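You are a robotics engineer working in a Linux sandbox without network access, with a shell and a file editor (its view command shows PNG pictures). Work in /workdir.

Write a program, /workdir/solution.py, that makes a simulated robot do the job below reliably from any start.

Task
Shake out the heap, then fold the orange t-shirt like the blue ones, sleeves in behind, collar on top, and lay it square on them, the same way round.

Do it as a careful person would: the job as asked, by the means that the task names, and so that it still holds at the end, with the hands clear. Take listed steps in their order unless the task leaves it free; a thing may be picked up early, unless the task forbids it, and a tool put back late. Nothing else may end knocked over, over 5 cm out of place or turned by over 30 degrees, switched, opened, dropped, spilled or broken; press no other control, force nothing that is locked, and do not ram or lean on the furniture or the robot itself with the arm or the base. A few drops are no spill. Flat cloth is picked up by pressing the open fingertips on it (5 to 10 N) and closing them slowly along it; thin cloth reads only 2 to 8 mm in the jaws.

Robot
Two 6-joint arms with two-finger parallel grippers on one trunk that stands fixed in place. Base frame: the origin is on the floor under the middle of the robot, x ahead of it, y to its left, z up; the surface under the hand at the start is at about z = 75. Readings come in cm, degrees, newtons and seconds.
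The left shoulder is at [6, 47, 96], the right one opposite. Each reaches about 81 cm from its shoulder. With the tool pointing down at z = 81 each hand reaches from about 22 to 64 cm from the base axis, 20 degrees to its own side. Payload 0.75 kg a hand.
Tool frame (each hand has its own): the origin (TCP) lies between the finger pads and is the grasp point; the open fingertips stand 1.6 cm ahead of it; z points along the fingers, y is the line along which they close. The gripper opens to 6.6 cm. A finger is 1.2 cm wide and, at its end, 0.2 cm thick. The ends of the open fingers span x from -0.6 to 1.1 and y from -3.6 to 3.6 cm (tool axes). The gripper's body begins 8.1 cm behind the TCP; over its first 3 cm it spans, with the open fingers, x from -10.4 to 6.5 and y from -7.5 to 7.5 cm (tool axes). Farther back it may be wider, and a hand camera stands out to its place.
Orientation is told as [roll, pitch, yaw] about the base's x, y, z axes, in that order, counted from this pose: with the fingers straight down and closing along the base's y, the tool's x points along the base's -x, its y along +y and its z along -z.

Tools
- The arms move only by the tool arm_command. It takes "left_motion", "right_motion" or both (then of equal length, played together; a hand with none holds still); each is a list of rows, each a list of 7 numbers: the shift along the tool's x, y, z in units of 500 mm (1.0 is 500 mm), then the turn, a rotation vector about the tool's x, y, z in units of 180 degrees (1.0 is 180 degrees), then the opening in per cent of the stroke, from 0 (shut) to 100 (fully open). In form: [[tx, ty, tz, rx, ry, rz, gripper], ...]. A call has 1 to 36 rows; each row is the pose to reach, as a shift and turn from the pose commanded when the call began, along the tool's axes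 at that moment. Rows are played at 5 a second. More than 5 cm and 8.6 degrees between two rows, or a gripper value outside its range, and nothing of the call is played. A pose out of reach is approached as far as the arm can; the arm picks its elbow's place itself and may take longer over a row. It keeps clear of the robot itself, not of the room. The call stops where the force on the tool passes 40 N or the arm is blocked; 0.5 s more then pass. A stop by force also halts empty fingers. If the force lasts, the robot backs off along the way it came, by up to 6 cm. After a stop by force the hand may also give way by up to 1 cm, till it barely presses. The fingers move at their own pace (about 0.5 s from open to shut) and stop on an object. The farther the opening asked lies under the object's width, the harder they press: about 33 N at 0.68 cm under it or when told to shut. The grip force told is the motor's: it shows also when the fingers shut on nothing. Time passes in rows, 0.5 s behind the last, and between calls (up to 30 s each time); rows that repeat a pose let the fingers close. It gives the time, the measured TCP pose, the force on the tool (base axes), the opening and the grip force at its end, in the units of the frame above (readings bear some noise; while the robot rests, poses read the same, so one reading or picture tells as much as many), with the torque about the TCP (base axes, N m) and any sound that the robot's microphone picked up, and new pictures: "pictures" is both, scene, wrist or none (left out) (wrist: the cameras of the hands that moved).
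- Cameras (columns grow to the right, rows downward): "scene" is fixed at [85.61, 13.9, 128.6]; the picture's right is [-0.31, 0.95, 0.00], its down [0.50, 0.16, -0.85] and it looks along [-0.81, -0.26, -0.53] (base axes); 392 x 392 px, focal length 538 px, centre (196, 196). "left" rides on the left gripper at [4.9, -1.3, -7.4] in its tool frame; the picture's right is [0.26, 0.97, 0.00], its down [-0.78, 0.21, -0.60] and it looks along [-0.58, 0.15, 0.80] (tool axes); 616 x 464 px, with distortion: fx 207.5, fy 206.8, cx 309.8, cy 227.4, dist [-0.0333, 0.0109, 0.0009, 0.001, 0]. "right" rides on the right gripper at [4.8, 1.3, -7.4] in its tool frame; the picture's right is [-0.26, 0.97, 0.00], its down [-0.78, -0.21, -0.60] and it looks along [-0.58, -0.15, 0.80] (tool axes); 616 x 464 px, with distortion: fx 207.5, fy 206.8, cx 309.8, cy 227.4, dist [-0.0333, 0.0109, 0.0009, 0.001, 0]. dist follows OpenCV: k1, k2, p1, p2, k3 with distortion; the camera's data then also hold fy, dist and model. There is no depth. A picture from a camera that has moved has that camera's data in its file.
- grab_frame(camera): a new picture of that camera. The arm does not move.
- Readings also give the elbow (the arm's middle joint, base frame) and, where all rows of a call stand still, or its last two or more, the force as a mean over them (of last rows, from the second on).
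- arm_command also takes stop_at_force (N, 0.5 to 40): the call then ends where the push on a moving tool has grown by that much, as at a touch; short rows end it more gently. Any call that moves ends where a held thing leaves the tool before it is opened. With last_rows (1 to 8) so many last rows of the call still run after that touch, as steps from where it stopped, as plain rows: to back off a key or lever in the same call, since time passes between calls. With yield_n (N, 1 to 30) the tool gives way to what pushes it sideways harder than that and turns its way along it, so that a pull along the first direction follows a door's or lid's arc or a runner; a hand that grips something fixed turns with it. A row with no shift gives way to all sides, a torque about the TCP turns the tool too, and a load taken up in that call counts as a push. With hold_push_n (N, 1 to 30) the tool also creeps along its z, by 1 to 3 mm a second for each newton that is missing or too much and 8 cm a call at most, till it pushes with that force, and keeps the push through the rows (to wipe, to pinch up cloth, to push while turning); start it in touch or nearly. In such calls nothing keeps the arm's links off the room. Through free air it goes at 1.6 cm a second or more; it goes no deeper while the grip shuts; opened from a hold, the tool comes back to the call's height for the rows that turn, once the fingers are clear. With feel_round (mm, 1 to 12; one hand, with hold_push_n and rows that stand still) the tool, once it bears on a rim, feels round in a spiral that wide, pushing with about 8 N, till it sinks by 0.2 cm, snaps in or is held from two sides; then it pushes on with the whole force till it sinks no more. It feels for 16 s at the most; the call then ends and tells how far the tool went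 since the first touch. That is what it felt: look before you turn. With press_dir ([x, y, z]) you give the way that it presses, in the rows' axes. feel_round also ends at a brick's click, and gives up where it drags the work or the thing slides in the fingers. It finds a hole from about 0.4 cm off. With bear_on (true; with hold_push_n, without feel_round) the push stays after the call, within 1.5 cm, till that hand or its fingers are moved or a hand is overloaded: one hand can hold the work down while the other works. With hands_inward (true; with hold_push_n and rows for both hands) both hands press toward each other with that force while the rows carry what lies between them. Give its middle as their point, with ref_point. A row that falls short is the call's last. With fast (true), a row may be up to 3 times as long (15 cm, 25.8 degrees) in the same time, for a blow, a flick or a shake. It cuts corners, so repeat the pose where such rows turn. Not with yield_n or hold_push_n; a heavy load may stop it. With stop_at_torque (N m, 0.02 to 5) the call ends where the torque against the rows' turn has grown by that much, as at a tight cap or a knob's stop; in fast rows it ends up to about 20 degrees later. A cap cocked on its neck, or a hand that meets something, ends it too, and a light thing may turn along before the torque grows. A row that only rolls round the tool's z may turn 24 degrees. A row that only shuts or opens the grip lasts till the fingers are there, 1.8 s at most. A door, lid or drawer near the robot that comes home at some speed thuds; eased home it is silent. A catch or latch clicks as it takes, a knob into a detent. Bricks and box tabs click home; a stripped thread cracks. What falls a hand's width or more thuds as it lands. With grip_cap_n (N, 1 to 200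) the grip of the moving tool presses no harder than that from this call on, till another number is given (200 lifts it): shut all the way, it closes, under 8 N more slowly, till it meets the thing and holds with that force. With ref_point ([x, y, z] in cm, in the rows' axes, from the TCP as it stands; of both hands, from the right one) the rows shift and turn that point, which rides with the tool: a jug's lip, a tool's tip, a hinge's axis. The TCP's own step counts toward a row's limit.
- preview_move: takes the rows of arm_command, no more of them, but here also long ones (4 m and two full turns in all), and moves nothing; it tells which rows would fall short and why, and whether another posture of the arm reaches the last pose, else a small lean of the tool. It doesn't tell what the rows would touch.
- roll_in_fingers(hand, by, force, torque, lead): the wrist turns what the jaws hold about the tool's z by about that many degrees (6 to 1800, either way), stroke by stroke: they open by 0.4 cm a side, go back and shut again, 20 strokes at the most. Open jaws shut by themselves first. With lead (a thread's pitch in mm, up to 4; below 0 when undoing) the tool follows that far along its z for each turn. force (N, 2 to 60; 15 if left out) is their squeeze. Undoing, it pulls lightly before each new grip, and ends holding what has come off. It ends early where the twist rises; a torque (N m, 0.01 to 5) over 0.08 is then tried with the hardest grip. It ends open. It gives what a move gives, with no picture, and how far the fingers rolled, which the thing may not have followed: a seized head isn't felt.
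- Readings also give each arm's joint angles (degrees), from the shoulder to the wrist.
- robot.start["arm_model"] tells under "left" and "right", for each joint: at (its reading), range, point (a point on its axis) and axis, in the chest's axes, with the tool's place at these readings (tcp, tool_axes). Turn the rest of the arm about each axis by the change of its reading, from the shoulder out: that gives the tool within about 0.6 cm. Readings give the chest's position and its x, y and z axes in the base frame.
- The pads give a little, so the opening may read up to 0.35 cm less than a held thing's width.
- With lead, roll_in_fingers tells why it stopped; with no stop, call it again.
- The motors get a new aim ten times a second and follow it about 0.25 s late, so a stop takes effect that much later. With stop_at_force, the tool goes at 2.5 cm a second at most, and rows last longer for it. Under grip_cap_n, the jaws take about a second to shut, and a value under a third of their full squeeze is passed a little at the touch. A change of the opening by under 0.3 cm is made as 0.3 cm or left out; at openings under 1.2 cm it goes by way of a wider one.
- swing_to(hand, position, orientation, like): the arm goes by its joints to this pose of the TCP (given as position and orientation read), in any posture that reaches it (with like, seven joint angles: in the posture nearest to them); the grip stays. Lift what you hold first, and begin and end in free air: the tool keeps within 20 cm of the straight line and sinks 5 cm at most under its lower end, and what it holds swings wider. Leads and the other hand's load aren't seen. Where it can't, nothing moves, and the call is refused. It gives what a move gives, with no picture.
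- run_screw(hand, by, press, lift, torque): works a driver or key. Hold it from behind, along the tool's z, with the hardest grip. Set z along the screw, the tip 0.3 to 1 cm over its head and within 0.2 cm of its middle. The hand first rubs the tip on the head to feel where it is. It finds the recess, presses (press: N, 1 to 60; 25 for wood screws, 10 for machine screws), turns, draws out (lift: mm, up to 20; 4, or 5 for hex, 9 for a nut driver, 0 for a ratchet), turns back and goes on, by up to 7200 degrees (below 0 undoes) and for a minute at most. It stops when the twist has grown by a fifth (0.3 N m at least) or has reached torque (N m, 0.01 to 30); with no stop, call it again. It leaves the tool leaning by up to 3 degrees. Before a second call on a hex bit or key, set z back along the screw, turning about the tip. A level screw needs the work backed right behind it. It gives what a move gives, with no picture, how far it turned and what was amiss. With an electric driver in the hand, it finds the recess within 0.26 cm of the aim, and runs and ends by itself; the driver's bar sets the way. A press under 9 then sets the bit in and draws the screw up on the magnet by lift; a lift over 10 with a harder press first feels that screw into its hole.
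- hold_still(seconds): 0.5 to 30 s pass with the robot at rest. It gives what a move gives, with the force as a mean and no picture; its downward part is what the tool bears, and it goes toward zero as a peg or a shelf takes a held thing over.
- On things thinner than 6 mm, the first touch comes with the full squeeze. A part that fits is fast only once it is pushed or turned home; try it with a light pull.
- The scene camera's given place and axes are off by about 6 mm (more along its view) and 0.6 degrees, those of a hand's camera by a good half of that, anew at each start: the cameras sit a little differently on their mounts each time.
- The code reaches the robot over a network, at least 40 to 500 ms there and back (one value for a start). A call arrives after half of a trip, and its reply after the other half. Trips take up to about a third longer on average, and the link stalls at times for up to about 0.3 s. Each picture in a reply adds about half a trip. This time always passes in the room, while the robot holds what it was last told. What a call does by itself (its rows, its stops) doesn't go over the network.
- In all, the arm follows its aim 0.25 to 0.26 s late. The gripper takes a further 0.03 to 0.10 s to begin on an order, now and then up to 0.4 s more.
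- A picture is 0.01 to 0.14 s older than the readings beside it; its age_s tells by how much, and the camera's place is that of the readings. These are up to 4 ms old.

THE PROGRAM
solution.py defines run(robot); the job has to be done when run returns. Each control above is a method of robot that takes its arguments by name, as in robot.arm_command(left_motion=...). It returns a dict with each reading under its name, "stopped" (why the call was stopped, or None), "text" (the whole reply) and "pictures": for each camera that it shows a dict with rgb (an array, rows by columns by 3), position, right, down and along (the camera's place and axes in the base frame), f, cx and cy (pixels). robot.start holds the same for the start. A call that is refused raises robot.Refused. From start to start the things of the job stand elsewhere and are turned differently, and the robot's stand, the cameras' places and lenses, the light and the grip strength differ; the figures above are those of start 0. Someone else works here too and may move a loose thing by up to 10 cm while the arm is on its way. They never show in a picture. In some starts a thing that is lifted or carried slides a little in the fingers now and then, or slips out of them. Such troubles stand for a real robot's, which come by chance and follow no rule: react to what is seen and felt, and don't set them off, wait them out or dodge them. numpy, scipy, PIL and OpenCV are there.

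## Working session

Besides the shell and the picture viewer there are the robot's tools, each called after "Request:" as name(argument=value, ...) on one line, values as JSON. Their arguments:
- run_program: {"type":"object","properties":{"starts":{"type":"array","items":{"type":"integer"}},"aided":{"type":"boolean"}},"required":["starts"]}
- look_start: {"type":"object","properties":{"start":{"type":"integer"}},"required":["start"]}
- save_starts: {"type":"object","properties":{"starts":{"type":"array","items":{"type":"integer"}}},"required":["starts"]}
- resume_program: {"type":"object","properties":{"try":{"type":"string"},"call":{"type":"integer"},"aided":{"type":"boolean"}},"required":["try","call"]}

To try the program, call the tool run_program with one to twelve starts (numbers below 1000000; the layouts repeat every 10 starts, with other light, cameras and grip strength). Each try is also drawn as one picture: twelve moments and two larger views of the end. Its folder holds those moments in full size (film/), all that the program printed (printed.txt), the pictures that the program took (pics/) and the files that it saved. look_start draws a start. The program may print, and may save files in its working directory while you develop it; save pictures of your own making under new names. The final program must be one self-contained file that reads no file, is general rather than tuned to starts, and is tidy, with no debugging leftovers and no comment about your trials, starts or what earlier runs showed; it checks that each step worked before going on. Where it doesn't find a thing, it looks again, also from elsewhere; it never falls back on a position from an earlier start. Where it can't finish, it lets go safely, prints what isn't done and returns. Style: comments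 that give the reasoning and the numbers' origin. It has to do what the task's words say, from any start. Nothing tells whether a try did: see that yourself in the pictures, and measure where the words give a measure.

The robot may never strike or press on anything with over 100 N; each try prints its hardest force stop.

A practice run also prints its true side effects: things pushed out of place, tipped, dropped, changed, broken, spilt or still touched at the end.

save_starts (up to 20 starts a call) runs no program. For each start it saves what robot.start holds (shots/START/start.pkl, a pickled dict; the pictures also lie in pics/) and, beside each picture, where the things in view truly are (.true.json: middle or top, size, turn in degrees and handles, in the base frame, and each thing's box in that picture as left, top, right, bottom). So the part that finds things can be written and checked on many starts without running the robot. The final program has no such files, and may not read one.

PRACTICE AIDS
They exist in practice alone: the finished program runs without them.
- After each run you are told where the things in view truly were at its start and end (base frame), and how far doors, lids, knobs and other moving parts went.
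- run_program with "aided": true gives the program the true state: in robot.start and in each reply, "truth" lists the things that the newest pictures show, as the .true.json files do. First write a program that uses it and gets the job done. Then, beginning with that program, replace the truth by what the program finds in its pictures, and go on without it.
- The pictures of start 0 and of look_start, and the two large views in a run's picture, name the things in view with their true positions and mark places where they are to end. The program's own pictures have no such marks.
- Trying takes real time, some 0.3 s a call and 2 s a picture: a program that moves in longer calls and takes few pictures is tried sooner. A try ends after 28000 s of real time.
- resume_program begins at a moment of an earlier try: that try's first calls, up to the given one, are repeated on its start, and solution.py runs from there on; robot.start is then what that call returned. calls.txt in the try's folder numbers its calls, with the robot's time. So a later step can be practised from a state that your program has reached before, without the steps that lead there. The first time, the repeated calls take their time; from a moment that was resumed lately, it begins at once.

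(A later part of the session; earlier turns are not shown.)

Request:
run_program(starts=[80,81,82,83,84,85,86,87,88,89], aided=true)

```text
start 80: the program ran to its end; ended at 311 s after 174 calls; force stops 0; side effects: none; picture: runs/053_start80/film.png
truly, at the start (base frame, cm): orange t-shirt middle [41.2, -8.8, 77.1], its own corners (two of the hem, then the upper outer ends) [[38.5, -18.5, 75.2], [42.6, -15.2, 77.1], [52.8, -12.7, 75.3], [34.2, -1.7, 75.1]], the middle of its top edge [50.3, -8.3, 75.8], 27% lying open; folded blue t-shirt middle [42.1, -44.4, 78.0], turned -102.0 degrees; folded blue t-shirt middle [41.6, -46.0, 76.0], turned -105.0 degrees; test button middle [65.0, 12.0, 77.0], slid to -0.0 (shut 0.0, open 0.3); screwdriver middle [59.2, 26.3, 75.8], turned -70.0 degrees; battery tester middle [69.0, 12.0, 76.5], turned -90.0 degrees
truly, at the end (base frame, cm): orange t-shirt middle [41.8, -44.8, 80.4], its own corners (two of the hem, then the upper outer ends) [[43.6, -45.3, 80.0], [43.8, -47.8, 79.8], [47.3, -44.5, 80.1], [44.6, -49.1, 80.4]], the middle of its top edge [50.3, -47.1, 79.2], 28% lying open; folded blue t-shirt middle [42.1, -44.4, 78.0], turned -102.0 degrees; folded blue t-shirt middle [41.6, -46.0, 76.0], turned -105.0 degrees; screwdriver middle [59.2, 26.3, 75.8], turned -70.0 degrees
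truly, parts that move: test button slides from 0 (shut) to 3 (open) mm: -0 at the start, -0 to -0 on the way, -0 at the end; charger switch slides from 0 (shut) to 14 (open) mm: 0 at the start, 0 to 0 on the way, 0 at the end; green box lid turns from 0 (shut) to 115 (open) degrees: -0 at the start, -0 to -0 on the way, -0 at the end; front charger spring slides from 0 (shut) to 3 (open) mm: -0 at the start, -0 to -0 on the way, -0 at the end; back charger spring slides from 0 (shut) to 3 (open) mm: -0 at the start, -0 to -0 on the way, -0 at the end
real 1443 s, robot 311 s, 174 calls, 55 pictures

start 81: the program ran to its end; ended at 809 s after 484 calls; force stops 0; side effects: none; picture: runs/053_start81/film.png
truly, at the start (base frame, cm): orange t-shirt middle [41.1, -3.7, 77.1], its own corners (two of the hem, then the upper outer ends) [[35.8, -12.2, 75.2], [40.7, -10.2, 77.1], [51.2, -10.7, 75.3], [36.5, 5.1, 75.1]], the middle of its top edge [50.1, -5.7, 75.8], 27% lying open; folded blue t-shirt middle [42.7, -41.7, 78.0], turned -88.0 degrees; folded blue t-shirt middle [42.5, -42.6, 76.0], turned -91.0 degrees; test button middle [65.0, 12.0, 77.0], slid to -0.0 (shut 0.0, open 0.3); screwdriver middle [59.2, 26.3, 75.8], turned -70.0 degrees; battery tester middle [69.0, 12.0, 76.5], turned -90.0 degrees; artificial plant middle [63.3, -61.6, 78.1], turned -129.0 degrees
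truly, at the end (base frame, cm): orange t-shirt middle [43.4, -42.9, 80.4], its own corners (two of the hem, then the upper outer ends) [[48.5, -40.5, 79.8], [45.1, -46.2, 80.0], [48.9, -46.8, 79.6], [47.4, -45.8, 81.0]], the middle of its top edge [52.2, -43.1, 78.2], 30% lying open; folded blue t-shirt middle [42.7, -41.7, 78.0], turned -88.0 degrees; folded blue t-shirt middle [42.5, -42.6, 76.0], turned -91.0 degrees; screwdriver middle [59.2, 26.3, 75.8], turned -70.0 degrees
truly, parts that move: test button slides from 0 (shut) to 3 (open) mm: -0 at the start, -0 to -0 on the way, -0 at the end; charger switch slides from 0 (shut) to 14 (open) mm: 0 at the start, 0 to 0 on the way, 0 at the end; tester needle turns from 0 (shut) to 85 (open) degrees: 0 at the start, 0 to 0 on the way, 0 at the end; green box lid turns from 0 (shut) to 115 (open) degrees: -0 at the start, -0 to -0 on the way, -0 at the end; front charger spring slides from 0 (shut) to 3 (open) mm: -0 at the start, -0 to -0 on the way, -0 at the end; back charger spring slides from 0 (shut) to 3 (open) mm: -0 at the start, -0 to -0 on the way, -0 at the end
real 2822 s, robot 809 s, 484 calls, 129 pictures

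start 82: the program ran to its end; ended at 346 s after 174 calls; force stops 0; side effects: none; picture: runs/053_start82/film.png
truly, at the start (base frame, cm): orange t-shirt middle [39.3, 1.2, 77.1], its own corners (two of the hem, then the upper outer ends) [[36.9, -8.6, 75.2], [40.9, -5.2, 77.1], [51.1, -2.4, 75.3], [32.1, 8.1, 75.1]], the middle of its top edge [48.4, 2.0, 75.8], 27% lying open; folded blue t-shirt middle [42.5, -31.9, 78.0], turned -89.0 degrees; folded blue t-shirt middle [42.2, -32.8, 76.0], turned -91.0 degrees
truly, at the end (base frame, cm): orange t-shirt middle [41.4, -32.4, 80.5], its own corners (two of the hem, then the upper outer ends) [[42.8, -32.4, 79.8], [43.0, -34.6, 80.3], [45.9, -33.2, 80.4], [45.3, -35.6, 80.9]], the middle of its top edge [51.4, -31.9, 80.2], 30% lying open; folded blue t-shirt middle [42.5, -31.9, 78.0], turned -89.0 degrees; folded blue t-shirt middle [42.2, -32.8, 76.0], turned -91.0 degrees; screwdriver middle [59.2, 36.3, 75.8], turned -70.0 degrees
truly, parts that move: test button slides from 0 (shut) to 3 (open) mm: -0 at the start, -0 to -0 on the way, -0 at the end; tester spring slides from 0 (shut) to 3 (open) mm: -0 at the start, -0 to -0 on the way, -0 at the end; green box lid turns from 0 (shut) to 115 (open) degrees: -0 at the start, -0 to -0 on the way, -0 at the end
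real 1390 s, robot 345 s, 174 calls, 55 pictures

start 83: the program ran to its end; ended at 294 s after 175 calls; force stops 0; side effects: none; picture: runs/053_start83/film.png
truly, at the start (base frame, cm): orange t-shirt middle [33.4, -1.8, 77.1], its own corners (two of the hem, then the upper outer ends) [[28.3, -10.4, 75.2], [33.1, -8.3, 77.1], [43.6, -8.6, 75.3], [28.6, 6.9, 75.1]], the middle of its top edge [42.4, -3.7, 75.8], 27% lying open; folded blue t-shirt middle [32.2, -45.7, 78.0], turned -82.0 degrees; folded blue t-shirt middle [32.2, -46.1, 76.0], turned -85.0 degrees; test button middle [55.0, 12.0, 77.0], slid to -0.0 (shut 0.0, open 0.3); screwdriver middle [49.2, 26.3, 75.8], turned -70.0 degrees; battery tester middle [59.0, 12.0, 76.5], turned -90.0 degrees
truly, at the end (base frame, cm): orange t-shirt middle [31.2, -45.8, 80.6], its own corners (two of the hem, then the upper outer ends) [[33.6, -45.7, 80.9], [35.5, -47.5, 80.7], [32.8, -42.4, 80.5], [33.9, -49.2, 81.2]], the middle of its top edge [40.4, -44.5, 80.1], 28% lying open; folded blue t-shirt middle [32.2, -45.7, 78.0], turned -82.0 degrees; screwdriver middle [49.2, 26.3, 75.8], turned -70.0 degrees; duster middle [49.0, 48.0, 75.3], its own corners [[40.4, 54.5, 75.1], [40.4, 53.9, 75.3], [40.8, 54.0, 75.4], [41.2, 54.3, 75.6]], 27% lying open
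truly, parts that move: test button slides from 0 (shut) to 3 (open) mm: -0 at the start, -0 to -0 on the way, -0 at the end; green box lid turns from 0 (shut) to 115 (open) degrees: -0 at the start, -0 to -0 on the way, -0 at the end; charger switch slides from 0 (shut) to 14 (open) mm: 0 at the start, 0 to 0 on the way, 0 at the end; tester needle turns from 0 (shut) to 85 (open) degrees: 0 at the start, 0 to 0 on the way, 0 at the end; tester spring slides from 0 (shut) to 3 (open) mm: -0 at the start, -0 to -0 on the way, -0 at the end
real 1429 s, robot 294 s, 175 calls, 55 pictures

start 84: the program ran to its end; ended at 313 s after 175 calls; force stops 0; side effects: none; picture: runs/053_start84/film.png
truly, at the start (base frame, cm): orange t-shirt middle [37.1, -12.4, 77.1], its own corners (two of the hem, then the upper outer ends) [[28.7, -17.8, 75.2], [33.9, -18.1, 77.1], [43.2, -23.1, 75.3], [36.8, -2.4, 75.1]], the middle of its top edge [44.3, -18.1, 75.8], 27% lying open; folded blue t-shirt middle [37.6, -47.3, 78.0], turned -85.0 degrees; folded blue t-shirt middle [37.6, -48.0, 76.0], turned -88.0 degrees; test button middle [60.0, 7.0, 77.0], slid to -0.0 (shut 0.0, open 0.3); screwdriver middle [54.2, 21.3, 75.8], turned -70.0 degrees
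truly, at the end (base frame, cm): orange t-shirt middle [36.0, -46.8, 80.3], its own corners (two of the hem, then the upper outer ends) [[40.8, -45.0, 79.8], [39.8, -48.0, 79.8], [39.3, -42.9, 80.2], [37.8, -50.9, 80.5]], the middle of its top edge [44.0, -44.1, 79.8], 28% lying open; folded blue t-shirt middle [37.6, -47.3, 78.0], turned -85.0 degrees; folded blue t-shirt middle [37.6, -48.0, 76.0], turned -88.0 degrees; duster middle [54.0, 43.0, 75.3], its own corners [[45.4, 49.5, 75.1], [45.4, 48.9, 75.3], [45.8, 49.0, 75.4], [46.2, 49.3, 75.6]], 27% lying open; screwdriver middle [54.2, 21.3, 75.8], turned -70.0 degrees
truly, parts that move: test button slides from 0 (shut) to 3 (open) mm: -0 at the start, -0 to -0 on the way, -0 at the end; charger switch slides from 0 (shut) to 14 (open) mm: 0 at the start, 0 to 0 on the way, 0 at the end; green box lid turns from 0 (shut) to 115 (open) degrees: -0 at the start, -0 to -0 on the way, -0 at the end; tester spring slides from 0 (shut) to 3 (open) mm: -0 at the start, -0 to -0 on the way, -0 at the end; tester needle turns from 0 (shut) to 85 (open) degrees: 0 at the start, 0 to 0 on the way, 0 at the end; front charger spring slides from 0 (shut) to 3 (open) mm: -0 at the start, -0 to -0 on the way, -0 at the end; back charger spring slides from 0 (shut) to 3 (open) mm: -0 at the start, -0 to -0 on the way, -0 at the end
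real 1436 s, robot 313 s, 175 calls, 55 pictures

start 85: the program ran to its end; ended at 580 s after 316 calls; force stops 0; side effects: none; picture: runs/053_start85/film.png
truly, at the start (base frame, cm): orange t-shirt middle [30.0, -9.9, 77.1], its own corners (two of the hem, then the upper outer ends) [[25.6, -18.9, 75.2], [30.3, -16.4, 77.1], [40.8, -15.8, 75.3], [24.5, -1.6, 75.1]], the middle of its top edge [39.1, -11.0, 75.8], 26% lying open; folded blue t-shirt middle [31.0, -44.5, 78.0], turned -94.0 degrees; test button middle [55.0, 12.0, 77.0], slid to -0.0 (shut 0.0, open 0.3); screwdriver middle [49.2, 26.3, 75.8], turned -70.0 degrees; folded blue t-shirt middle [30.7, -45.8, 76.0], turned -97.0 degrees; battery tester middle [59.0, 12.0, 76.5], turned -90.0 degrees; artificial plant middle [53.3, -61.6, 78.1], turned -129.0 degrees; charger switch middle [65.0, 29.4, 77.9], slid to 0.0 (shut 0.0, open 1.4); tub lid middle [80.8, -49.5, 85.4], turned -90.0 degrees; plush puppy middle [68.9, -61.9, 76.8]; battery charger middle [68.0, 27.0, 76.9], turned -90.0 degrees; storage tub middle [80.8, -49.5, 80.2], turned -90.0 degrees; rechargeable battery middle [73.0, 13.4, 75.9], turned -84.0 degrees
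truly, at the end (base frame, cm): orange t-shirt middle [30.1, -44.9, 80.5], its own corners (two of the hem, then the upper outer ends) [[34.3, -44.8, 80.3], [34.4, -48.2, 80.4], [33.7, -43.5, 80.2], [32.6, -47.6, 81.2]], the middle of its top edge [38.3, -46.8, 80.0], 28% lying open; folded blue t-shirt middle [31.0, -44.5, 78.0], turned -94.0 degrees; folded blue t-shirt middle [30.7, -45.8, 76.0], turned -97.0 degrees; screwdriver middle [49.2, 26.3, 75.8], turned -70.0 degrees; duster middle [49.0, 48.0, 75.3], its own corners [[40.4, 54.5, 75.1], [40.4, 53.9, 75.3], [40.8, 54.0, 75.4], [41.2, 54.3, 75.6]], 27% lying open
truly, parts that move: test button slides from 0 (shut) to 3 (open) mm: -0 at the start, -0 to -0 on the way, -0 at the end; charger switch slides from 0 (shut) to 14 (open) mm: 0 at the start, 0 to 0 on the way, 0 at the end; green box lid turns from 0 (shut) to 115 (open) degrees: -0 at the start, -0 to -0 on the way, -0 at the end; tester spring slides from 0 (shut) to 3 (open) mm: -0 at the start, -0 to -0 on the way, -0 at the end
real 2394 s, robot 580 s, 316 calls, 85 pictures

start 86: the program ran to its end; ended at 338 s after 191 calls; force stops 0; side effects: none; picture: runs/053_start86/film.png
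truly, at the start (base frame, cm): orange t-shirt middle [47.7, 0.0, 77.1], its own corners (two of the hem, then the upper outer ends) [[38.9, -4.8, 75.2], [44.2, -5.5, 77.1], [53.1, -11.0, 75.3], [48.0, 10.0, 75.1]], the middle of its top edge [54.6, -6.1, 75.8], 27% lying open; folded blue t-shirt middle [41.9, -31.6, 78.0], turned -86.0 degrees; folded blue t-shirt middle [41.9, -32.4, 76.0], turned -89.0 degrees; test button middle [65.0, 22.0, 77.0], slid to -0.0 (shut 0.0, open 0.3); screwdriver middle [59.2, 36.3, 75.8], turned -70.0 degrees
truly, at the end (base frame, cm): orange t-shirt middle [41.4, -31.5, 80.6], its own corners (two of the hem, then the upper outer ends) [[46.3, -30.3, 80.4], [45.4, -33.9, 79.9], [45.8, -31.5, 79.4], [44.8, -35.0, 80.5]], the middle of its top edge [50.0, -30.3, 79.3], 27% lying open; folded blue t-shirt middle [41.9, -31.6, 78.0], turned -86.0 degrees; folded blue t-shirt middle [41.9, -32.4, 76.0], turned -89.0 degrees; screwdriver middle [59.2, 36.3, 75.8], turned -70.0 degrees
truly, parts that move: test button slides from 0 (shut) to 3 (open) mm: -0 at the start, -0 to -0 on the way, -0 at the end; tester spring slides from 0 (shut) to 3 (open) mm: -0 at the start, -0 to -0 on the way, -0 at the end; green box lid turns from 0 (shut) to 115 (open) degrees: -0 at the start, -0 to -0 on the way, -0 at the end
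real 1498 s, robot 338 s, 191 calls, 59 pictures

start 87: the program ran to its end; ended at 627 s after 364 calls; force stops 0; side effects: none; picture: runs/053_start87/film.png
truly, at the start (base frame, cm): orange t-shirt middle [36.0, -2.5, 77.1], its own corners (two of the hem, then the upper outer ends) [[29.5, -10.1, 75.2], [34.6, -8.8, 77.1], [44.9, -10.9, 75.3], [32.7, 6.9, 75.1]], the middle of its top edge [44.5, -5.8, 75.8], 26% lying open; folded blue t-shirt middle [37.8, -41.3, 78.0], turned -79.0 degrees; test button middle [55.0, 12.0, 77.0], slid to -0.0 (shut 0.0, open 0.3); folded blue t-shirt middle [37.8, -41.6, 76.0], turned -82.0 degrees; screwdriver middle [49.2, 26.3, 75.8], turned -70.0 degrees; battery tester middle [59.0, 12.0, 76.5], turned -90.0 degrees
truly, at the end (base frame, cm): orange t-shirt middle [36.3, -40.5, 80.3], its own corners (two of the hem, then the upper outer ends) [[40.8, -35.9, 79.8], [38.2, -40.4, 79.9], [40.9, -38.1, 79.5], [39.6, -43.8, 80.6]], the middle of its top edge [45.3, -37.6, 79.2], 30% lying open; folded blue t-shirt middle [37.9, -41.0, 76.0], turned -84.0 degrees; screwdriver middle [49.2, 26.3, 75.8], turned -70.0 degrees; duster middle [49.0, 48.0, 75.3], its own corners [[40.4, 54.5, 75.1], [40.4, 53.9, 75.3], [40.8, 54.0, 75.4], [41.2, 54.3, 75.6]], 27% lying open
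truly, parts that move: test button slides from 0 (shut) to 3 (open) mm: -0 at the start, -0 to -0 on the way, -0 at the end; charger switch slides from 0 (shut) to 14 (open) mm: 0 at the start, 0 to 0 on the way, 0 at the end; green box lid turns from 0 (shut) to 115 (open) degrees: -0 at the start, -0 to -0 on the way, -0 at the end; tester needle turns from 0 (shut) to 85 (open) degrees: 0 at the start, 0 to 0 on the way, 0 at the end; tester spring slides from 0 (shut) to 3 (open) mm: -0 at the start, -0 to -0 on the way, -0 at the end
real 2325 s, robot 627 s, 364 calls, 105 pictures

start 88: the program ran to its end; ended at 373 s after 191 calls; force stops 0; side effects: none; picture: runs/053_start88/film.png
truly, at the start (base frame, cm): orange t-shirt middle [49.6, 5.9, 77.1], its own corners (two of the hem, then the upper outer ends) [[43.7, -2.2, 75.2], [48.7, -0.5, 77.1], [59.2, -1.8, 75.3], [45.6, 15.1, 75.1]], the middle of its top edge [58.4, 3.3, 75.8], 26% lying open; folded blue t-shirt middle [42.2, -33.2, 78.0], turned -83.0 degrees; folded blue t-shirt middle [42.2, -33.7, 76.0], turned -86.0 degrees; test button middle [65.0, 22.0, 77.0], slid to -0.0 (shut 0.0, open 0.3); screwdriver middle [59.2, 36.3, 75.8], turned -70.0 degrees; battery tester middle [69.0, 22.0, 76.5], turned -90.0 degrees
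truly, at the end (base frame, cm): orange t-shirt middle [40.5, -33.7, 80.4], its own corners (two of the hem, then the upper outer ends) [[45.4, -31.7, 80.1], [44.3, -34.5, 79.8], [43.0, -34.9, 79.7], [41.7, -37.4, 80.6]], the middle of its top edge [49.1, -33.2, 79.2], 27% lying open; folded blue t-shirt middle [42.2, -33.2, 78.0], turned -83.0 degrees; folded blue t-shirt middle [42.2, -33.7, 76.0], turned -86.0 degrees; screwdriver middle [59.2, 36.3, 75.8], turned -70.0 degrees
truly, parts that move: test button slides from 0 (shut) to 3 (open) mm: -0 at the start, -0 to -0 on the way, -0 at the end; tester spring slides from 0 (shut) to 3 (open) mm: -0 at the start, -0 to -0 on the way, -0 at the end; green box lid turns from 0 (shut) to 115 (open) degrees: -0 at the start, -0 to -0 on the way, -0 at the end
real 1618 s, robot 373 s, 191 calls, 59 pictures

start 89: the program ran to its end; ended at 302 s after 175 calls; force stops 0; side effects: none; picture: runs/053_start89/film.png
truly, at the start (base frame, cm): orange t-shirt middle [36.6, -18.4, 77.1], its own corners (two of the hem, then the upper outer ends) [[29.4, -25.4, 75.2], [34.6, -24.7, 77.1], [44.7, -27.7, 75.3], [34.2, -8.8, 75.1]], the middle of its top edge [44.7, -22.6, 75.8], 27% lying open; test button middle [55.0, 2.0, 77.0], slid to -0.0 (shut 0.0, open 0.3); folded blue t-shirt middle [32.3, -52.3, 78.0], turned -81.0 degrees; tester spring middle [57.6, 4.5, 77.5], slid to -0.0 (shut 0.0, open 0.3); screwdriver middle [49.2, 16.3, 75.8], turned -70.0 degrees; battery tester middle [59.0, 2.0, 76.5], turned -90.0 degrees; charger switch middle [65.0, 19.4, 77.9], slid to 0.0 (shut 0.0, open 1.4); front charger spring middle [67.6, 19.5, 78.3], slid to -0.0 (shut 0.0, open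 0.3); artificial plant middle [53.3, -71.6, 78.1], turned -129.0 degrees; battery charger middle [68.0, 17.0, 76.9], turned -90.0 degrees; rechargeable battery middle [73.0, 3.4, 75.9], turned -84.0 degrees
truly, at the end (base frame, cm): orange t-shirt middle [31.7, -52.9, 80.3], its own corners (two of the hem, then the upper outer ends) [[34.8, -50.6, 79.8], [35.6, -53.1, 79.8], [34.5, -51.3, 80.2], [35.2, -54.6, 80.4]], the middle of its top edge [40.1, -52.2, 79.6], 29% lying open; folded blue t-shirt middle [32.3, -52.3, 78.0], turned -81.0 degrees; duster middle [49.0, 38.0, 75.3], its own corners [[40.4, 44.5, 75.1], [40.4, 43.9, 75.3], [40.8, 44.0, 75.4], [41.2, 44.3, 75.6]], 27% lying open; screwdriver middle [49.2, 16.3, 75.8], turned -70.0 degrees
truly, parts that move: test button slides from 0 (shut) to 3 (open) mm: -0 at the start, -0 to -0 on the way, -0 at the end; tester spring slides from 0 (shut) to 3 (open) mm: -0 at the start, -0 to -0 on the way, -0 at the end; charger switch slides from 0 (shut) to 14 (open) mm: 0 at the start, 0 to 0 on the way, 0 at the end; front charger spring slides from 0 (shut) to 3 (open) mm: -0 at the start, -0 to -0 on the way, -0 at the end; green box lid turns from 0 (shut) to 115 (open) degrees: -0 at the start, -0 to -0 on the way, -0 at the end; back charger spring slides from 0 (shut) to 3 (open) mm: -0 at the start, -0 to -0 on the way, -0 at the end
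real 1474 s, robot 302 s, 175 calls, 55 pictures
```

```bash
cd /workdir; python dev/t25.py 053; grep "edges\|PRINT" runs/053*/log.txt | sed 's/runs.053_start//; s/.log.txt//' | cut -c1-110; python dev/endv.py 053 "[2]" 5 230
```

```text
053 80 W 13.9 15.2 14.8 14.4 12.5 slv L -2.5,-10.3 R  4.1,-10.4 hem  1.7 -0.3 w 0.75 0.66 | 16.4 x 15.7 f0.92 slv -2.8  3.8 | 17.1 x 16.0
053 81 W 14.4 15.0 15.2 15.0 13.4 slv L -0.8, -9.8 R  2.6,-10.4 hem  2.1 -1.4 w 0.43 0.20 | 17.7 x 17.3 f0.89 slv  0.5  2.3 | 16.6 x 16.8
053 81 W 15.0 15.2 14.8 14.6 12.6 slv L -4.6, -7.7 R  3.5, -9.7 hem  2.0 -2.2 w 0.49 0.23 | 17.6 x 16.8 f0.92 slv  2.8  3.0 | 17.4 x 16.2
053 82 W 15.2 15.4 15.0 14.6 12.4 slv L -2.5, -9.9 R  4.3,-10.6 hem  2.5  1.0 w 0.61 0.31 | 17.4 x 15.9 f0.93 slv  3.5  3.8 | 17.9 x 15.6
053 83 W 14.5 14.8 14.7 14.4 11.0 slv L -3.7, -8.6 R  4.1,-10.1 hem  1.4  0.7 w 0.46 0.36 | 17.1 x 16.8 f0.90 slv -2.8  3.9 | 16.9 x 16.0
053 84 W 14.0 14.8 15.0 15.2 12.8 slv L -3.2, -9.5 R  4.6,-10.6 hem  1.5  0.2 w 0.65 0.29 | 15.1 x 16.5 f0.90 slv -3.7  4.1 | 16.5 x 17.3
053 85 W 14.2 15.0 14.8 14.4 11.8 slv L -3.0, -8.7 R  3.4, -9.5 hem  2.5  0.9 w 0.30 0.33 | 15.0 x 15.2 f0.94 slv -1.8  2.8 | 16.2 x 16.1
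053 86 W 15.2 15.4 15.0 14.4 12.8 slv L -3.2, -8.8 R  3.5, -9.4 hem  3.5  0.7 w 0.66 0.22 | 16.8 x 16.1 f0.94 slv  1.2  3.7 | 17.3 x 16.3
053 87 W 14.5 15.2 15.2 14.5 12.3 slv L -3.3, -8.4 R  3.9,-10.8 hem  1.8  0.4 w 0.63 0.32 | 16.8 x 16.8 f0.91 slv -2.3  3.6 | 16.6 x 17.2
053 87 W 13.4 15.2 15.1 14.8 12.7 slv L -3.2, -9.0 R  4.9,-11.1 hem -0.2 -1.4 w 0.59 0.29 | 14.5 x 17.0 f0.90 slv -3.0  4.1 | 17.9 x 17.3
053 88 W 13.6 14.2 14.6 14.0 12.0 slv L -3.5,-10.0 R  3.7,-11.0 hem  1.0 -0.6 w 0.31 0.38 | 14.8 x 15.0 f0.90 slv  2.1  3.8 | 16.3 x 15.6
053 89 W 15.9 16.0 15.8 15.6 12.8 slv L -2.3,-10.4 R  2.5,-10.0 hem  0.3 -1.0 w 0.46 0.36 | 15.2 x 17.2 f0.91 slv -1.1  2.3 | 16.7 x 17.6
80:#173 t306 edges [-0.2 -1.   0.6 -0.5] turn -6
81:#55 t91 PRINT Trying again: a pinch caught no cloth.
81:#249 t412 edges [ 0.8 -1.3  1.7 -0.4] turn -9
81:#249 t412 PRINT Trying again: the shirt has not stayed neat.
81:#483 t805 edges [ 0.3 -0.9  2.  -0.8] turn -6
82:#173 t340 edges [-0.9 -0.1  0.4 -0.3] turn -5
83:#174 t290 edges [-0.2 -0.1 -0.  -0.2] turn 1
84:#174 t309 edges [-0.8 -0.4 -0.7  0.8] turn 5
85:#313 t571 edges [-0.1 -0.3 -0.6 -0.3] turn -1
86:#190 t334 edges [-0.2  0.4  0.4  0.6] turn 0
87:#174 t294 edges [-0.1 -1.1  0.7  0.2] turn -10
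87:#174 t294 PRINT Trying again: the shirt does not lie square on the pile.
87:#188 t318 PRINT Trying again: a pinch caught no cloth.
87:#363 t623 edges [-1.2 -0.7 -0.3  0.8] turn 6
88:#190 t368 edges [-0.9 -0.1 -1.  -0.1] turn -1
89:#174 t298 edges [-0.1 -1.3 -0.1  0.4] turn 1
10
```

View /workdir/pics/a.png

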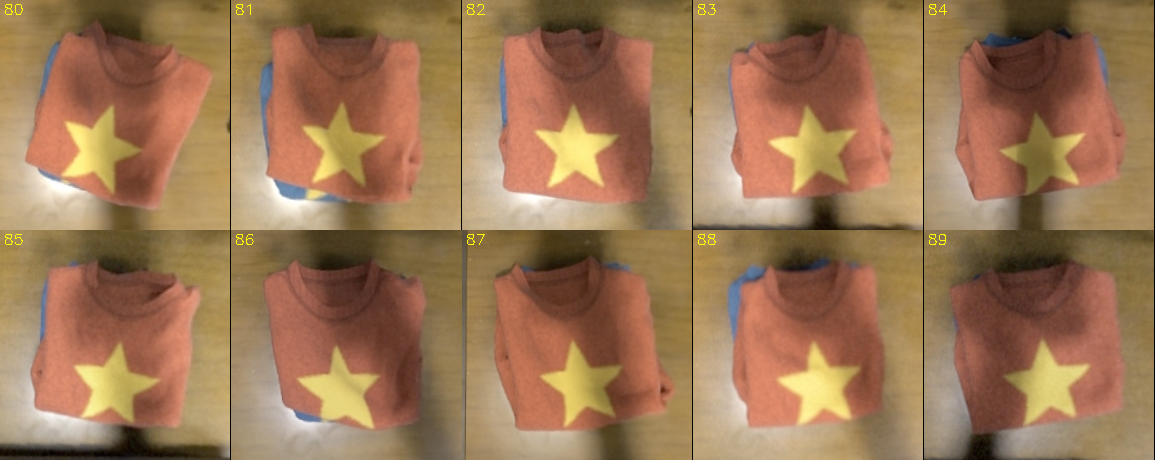

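```bash
cd /workdir; cat src/20_vision.py src/25_colour.py; grep -h TEXT runs/053*/log.txt | cut -c1-200
```

```text
# ---------------------------------------------------------------- pictures

class Grid:
    """A map of the table seen from above: x runs up the rows, y to the left."""

    def __init__(self, x_range, y_range, per_cm):
        self.far, self.left, self.per_cm = x_range[1], y_range[1], per_cm
        xs = np.arange(x_range[1], x_range[0], -1 / per_cm)
        ys = np.arange(y_range[1], y_range[0], -1 / per_cm)
        self.xy = np.stack(np.meshgrid(xs, ys, indexing="ij"), -1)
        self.shape = self.xy.shape[:2]

    def place(self, pixels):
        """Table coordinates of (column, row) pairs."""
        return np.array([self.far, self.left]) - np.asarray(pixels, float)[..., ::-1] / self.per_cm

    def pixel(self, xy):
        return ((np.array([self.far, self.left]) - xy) * self.per_cm)[..., ::-1]

    def sample(self, image, xy):
        columns, rows = np.moveaxis(self.pixel(np.asarray(xy, float)), -1, 0)
        return ndimage.map_coordinates(image.astype(np.float32), [rows, columns],
                                       order=1, mode="nearest")

    def draw(self, polygon):
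        image = np.zeros(self.shape, np.uint8)
        cv2.fillPoly(image, [np.round(16 * self.pixel(polygon)).astype(np.int32)], 1, shift=4)
        return image > 0

    def distance(self, mask):
        """Distance in cm from the mask's outline, below zero inside it."""
        def outside(m):
            return cv2.distanceTransform((~m).astype(np.uint8), cv2.DIST_L2, 5)
        return (outside(mask) - outside(~mask)) / self.per_cm


# The area that both arms work in, with a margin for what lies about it.
MAP = Grid((14, 80), (-72, 48), 5)

# The part of a hand's picture that its shut fingers hide, with a margin, as
# shares of the picture's width and height.
FINGERS = np.array([[0.503, 0.37], [0.32, 0.41], [0.18, 0.49], [0.14, 0.80], [0.04, 1.0],
                    [0.97, 1.0], [0.87, 0.80], [0.83, 0.49], [0.69, 0.41]])


class View:
    """One picture of a hand's camera and the arm's angles when it was taken."""

    def __init__(self, picture, arm, angles):
        self.rgb = picture["rgb"]
        if arm.cast is None:
            arm.cast = colour_cast(self.rgb)
        self.colours = colours(self.rgb, arm.cast)
        self.arm, self.angles = arm, angles
        self.lens = np.array([[picture["f"], 0, picture["cx"]],
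                              [0, picture.get("fy", picture["f"]), picture["cy"]], [0, 0, 1]])
        self.dist = np.array(picture.get("dist", np.zeros(5)), float)
        self.read_p = np.array(picture["position"], float)
        self.read_axes = turn(rotvec(np.array([picture[k] for k in ("right", "down", "along")]).T))
        self.clear = np.ones(self.rgb.shape[:2], np.uint8)
        cv2.fillPoly(self.clear, [np.int32(FINGERS * self.clear.shape[::-1])], 0)
        self.locate()

    def locate(self):
        """Take up the arm's present calibration."""
        tool = self.arm.forward(self.angles)[1]
        errors = self.arm.errors
        self.p, self.axes = self.arm.corrected(self.angles, self.read_p + tool @ errors[9:12],
                                               turn(tool @ errors[6:9]) @ self.read_axes)

    def pixels(self, points):
        """Where points show in the picture; far outside it if they don't."""
        x, y, z = np.moveaxis((points - self.p) @ self.axes, -1, 0)
        x, y = x / np.maximum(z, 1e-3), y / np.maximum(z, 1e-3)
        r2 = np.minimum(x * x + y * y, 9.0)
        k1, k2, p1, p2, k3 = self.dist
        gain = 1 + r2 * (k1 + r2 * (k2 + r2 * k3))
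        bent = np.stack([x * gain + 2 * p1 * x * y + p2 * (r2 + 2 * x * x),
                         y * gain + p1 * (r2 + 2 * y * y) + 2 * p2 * x * y], -1)
        bent[r2 > 5] = -9
        return bent * np.diag(self.lens)[:2] + self.lens[:2, 2]

    def from_above(self, images, height=0.0, grid=MAP):
        """Per-pixel images of this view, laid onto the level plane at a height."""
        points = np.dstack([grid.xy, np.full(grid.shape, TABLE_Z + height)])
        where = self.pixels(points).astype(np.float32)
        return [cv2.remap(np.float32(image), where, None, cv2.INTER_LINEAR) for image in images]

    def slant(self, grid=MAP):
        """Tangent of the angle from the vertical at which each map cell is seen."""
        return np.linalg.norm(grid.xy - self.p[:2], axis=-1) / (self.p[2] - TABLE_Z)

    def rays_to(self, xy):
        """Directions, in the camera's axes, to these places on the table."""
        return unit((np.c_[xy, np.full(len(xy), TABLE_Z)] - self.p) @ self.axes)


# ---------------------------------------------------------------- colours
# Log ratios of the channels don't change with shade or exposure. As (red over
# green, blue over green), the orange cloth is about (0.65, -0.3), pale wood
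# (0.07, -0.29), brown wood (0.27, -0.75), the yellow print (0.15, -0.85) and the
# blue cloth (-0.45, 0.4). Print and brown wood are too alike to part, so print
# is sought only within a shirt.

PALE_WOOD = np.array([0.07, -0.29])


def log_ratios(rgb):
    """Each pixel's two ratios, and where it is too dark for them to mean anything."""
    red, green, blue = cv2.split(np.log(cv2.GaussianBlur(np.float32(rgb), (0, 0), 0.7) + 2))
    return np.dstack([red - green, blue - green]), np.maximum(red, blue) < np.log(35)


def colour_cast(rgb):
    """How far light and camera shift the ratios (up to 0.1), going by the pale table top."""
    ratios, dark = log_ratios(rgb)
    pale = (np.abs(ratios - PALE_WOOD).max(-1) < 0.18) & ~dark
    return np.median(ratios[pale], axis=0) - PALE_WOOD if pale.mean() > 0.1 else np.zeros(2)


def colours(rgb, cast):
    """Masks of the shirts' colours, the two woods, and what is dark or grey as the robot is."""
    ratios, dark = log_ratios(rgb)
    r, b = np.moveaxis(ratios - cast, -1, 0)
    # Both woods give 0.06 on this scale and the cloth 0.65; the limit lies midway.
    warm = (r + 0.45 * (b + 0.3) > 0.36) & (b > -0.7) & ~dark
    # The blurred rim of a red thing on wood would pass for orange.
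    red_thing = cv2.erode(np.uint8(warm & (b > -0.1)), np.ones((3, 3)))
    orange = warm & (b < -0.1) & (cv2.dilate(red_thing, np.ones((9, 9))) == 0)
    wood = (b < -0.13) & (b > -1.1) & (r > -0.1) & (r < 0.4) & ~warm & ~dark
    return {"orange": orange,
            # Where it is overexposed, the print pales.
            "yellow": (b < np.where(rgb[..., 1] > 225, -0.36, -0.48)) & (r < 0.38) & ~dark,
            "blue": (b - r > 0.3) & (b > 0.1) & ~dark,
            "wood": wood,
            "brown": wood & (b < -0.5),
            "dull": dark | ((np.abs(r) < 0.15) & (np.abs(b - 0.03) < 0.15))}


def largest_piece(mask):
    """The largest connected part of a mask, with its holes filled."""
    labels, count = ndimage.label(mask)
    if not count:
        return mask
    return ndimage.binary_fill_holes(labels == 1 + np.bincount(labels.ravel())[1:].argmax())


def disc(radius):
    size = 2 * round(radius * MAP.per_cm) + 1
    return cv2.getStructuringElement(cv2.MORPH_ELLIPSE, (size, size))


def area(mask):
    return mask.sum() / MAP.per_cm ** 2


class Sight:
    """What several views together show on a level plane.

    A thing's picture spills over the table behind it, another way in each
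    view, so its outline is what all views that see a place agree on.
    """

    def __init__(self, views, height=0.5):
        self.views = views
        names = ("orange", "yellow", "blue", "wood", "brown")
        self.votes = {name: np.zeros(MAP.shape) for name in names}
        self.covered, self.seen = np.zeros(MAP.shape), np.zeros(MAP.shape)
        for view in views:
            clear, dull, *masks = view.from_above(
                [view.clear, view.colours["dull"], *(view.colours[name] for name in names)], height)
            covered = (clear > 0.99) & (view.slant() < 1.5)
            self.covered += covered
            # Where an arm is in the way, this view has no vote.
            seen = covered & (dull < 0.5)
            self.seen += seen
            masks = {name: mask > 0.5 for name, mask in zip(names, masks)}
            # The print, 8 cm across, belongs to the shirt round it.
            between = MAP.distance(MAP.distance(masks["orange"]) < 4) < -4
            masks["orange"] |= between & (MAP.distance(masks["yellow"]) < 0.8)
            for name, mask in masks.items():
                self.votes[name] += seen & mask

    @property
    def bare(self):
        """Where the table's wood shows. A brown patch under 5 cm wide is a yellowish thing."""
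        brown = np.uint8(self.votes["brown"] > 0.5 * self.seen)
        wide = cv2.morphologyEx(cv2.morphologyEx(brown, cv2.MORPH_CLOSE, disc(1.5)), cv2.MORPH_OPEN, disc(2.5))
        thing = (brown > 0) & (cv2.dilate(wide, disc(2.5)) == 0)
        return (self.votes["wood"] > 0.5 * self.seen) & (self.seen > 0.3 * self.covered) & ~thing

    def piece(self, colour):
        """Outline of the largest garment of this colour, with its print."""
        votes = self.votes[colour]
        mask = (votes > 0.4 * self.covered) & (votes >= self.seen)
        return largest_piece(cv2.morphologyEx(np.uint8(mask), cv2.MORPH_OPEN, disc(0.3)) > 0)

    def print_on(self, colour):
        """The yellow print: what all views call yellow within that garment's hull."""
        cloth = self.piece(colour)
        if not cloth.any():
            return cloth
        hull = MAP.draw(cv2.convexHull(np.float32(MAP.xy[cloth]))[:, 0])
        return largest_piece(hull & (self.seen > 0) & (self.votes["yellow"] >= self.seen))
```

```bash
cd /workdir; ls; wc -l src/*.py; cat dev/final.sh; ls dev; ls runs 2>/dev/null | tail -5
```

```text
dev
pics
runs
shots
solution.py
src
src_v1
src_v2
src_v3
src_v4
start0
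   17 src/00_head.py
  243 src/10_geom.py
   97 src/20_vision.py
  109 src/25_colour.py
  145 src/27_shirt.py
   53 src/28_packet.py
   68 src/29_tow.py
   91 src/30_calib.py
  107 src/40_body.py
  183 src/45_hands.py
  543 src/50_job.py
   11 src/90_run.py
 1667 total
#!/bin/bash
cd /workdir; cat src/*.py > solution.py; python -c "import ast;ast.parse(open('/workdir/solution.py').read())"; wc -l solution.py
M_007_start0.pkl
M_007_start2.pkl
M_007_start9.pkl
ba.py
ba2.py
ba3.py
brief.sh
cal_007_start0.pkl
cal_007_start2.pkl
cal_007_start9.pkl
carry.py
common.py
dbg.py
e1.py
e2.py
e3.py
e4.py
e5.py
ed.py
endv.py
fake.py
final.sh
free0.pkl
free1.pkl
free2.pkl
free3.pkl
free4.pkl
free5.pkl
free6.pkl
free7.pkl
free8.pkl
free9.pkl
hook.py
kin.py
last.sh
lib0.py
lib1.py
mk.sh
orth.py
prim.py
room0.pkl
room2.pkl
room3.pkl
room4.pkl
room5.pkl
room7.pkl
room8.pkl
room9.pkl
show.py
t1.py
t10.py
t11.py
t12.py
t13.py
t14.py
t15.py
t16.py
t17.py
t18.py
t19.py
t2.py
t20.py
t21.py
t22.py
t23.py
t24.py
t25.py
t26.py
t27.py
t3.py
t4.py
t5.py
t6.py
t7.py
t8.py
t9.py
top.py
true_007_start0.pkl
true_007_start9.pkl
viz.py
x1.py
x10.py
x11.py
x2.py
x3.py
x4.py
x5.py
x6.py
x7.py
x8.py
x9.py
y1.py
y2.py
y3.py
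y4.py
y5.py
y6.py
y7.py
y8.py
y9.py
z1.py
z1v.py
z2.py
z3.py
z4.py
z5.py
053_start85
053_start86
053_start87
053_start88
053_start89
```

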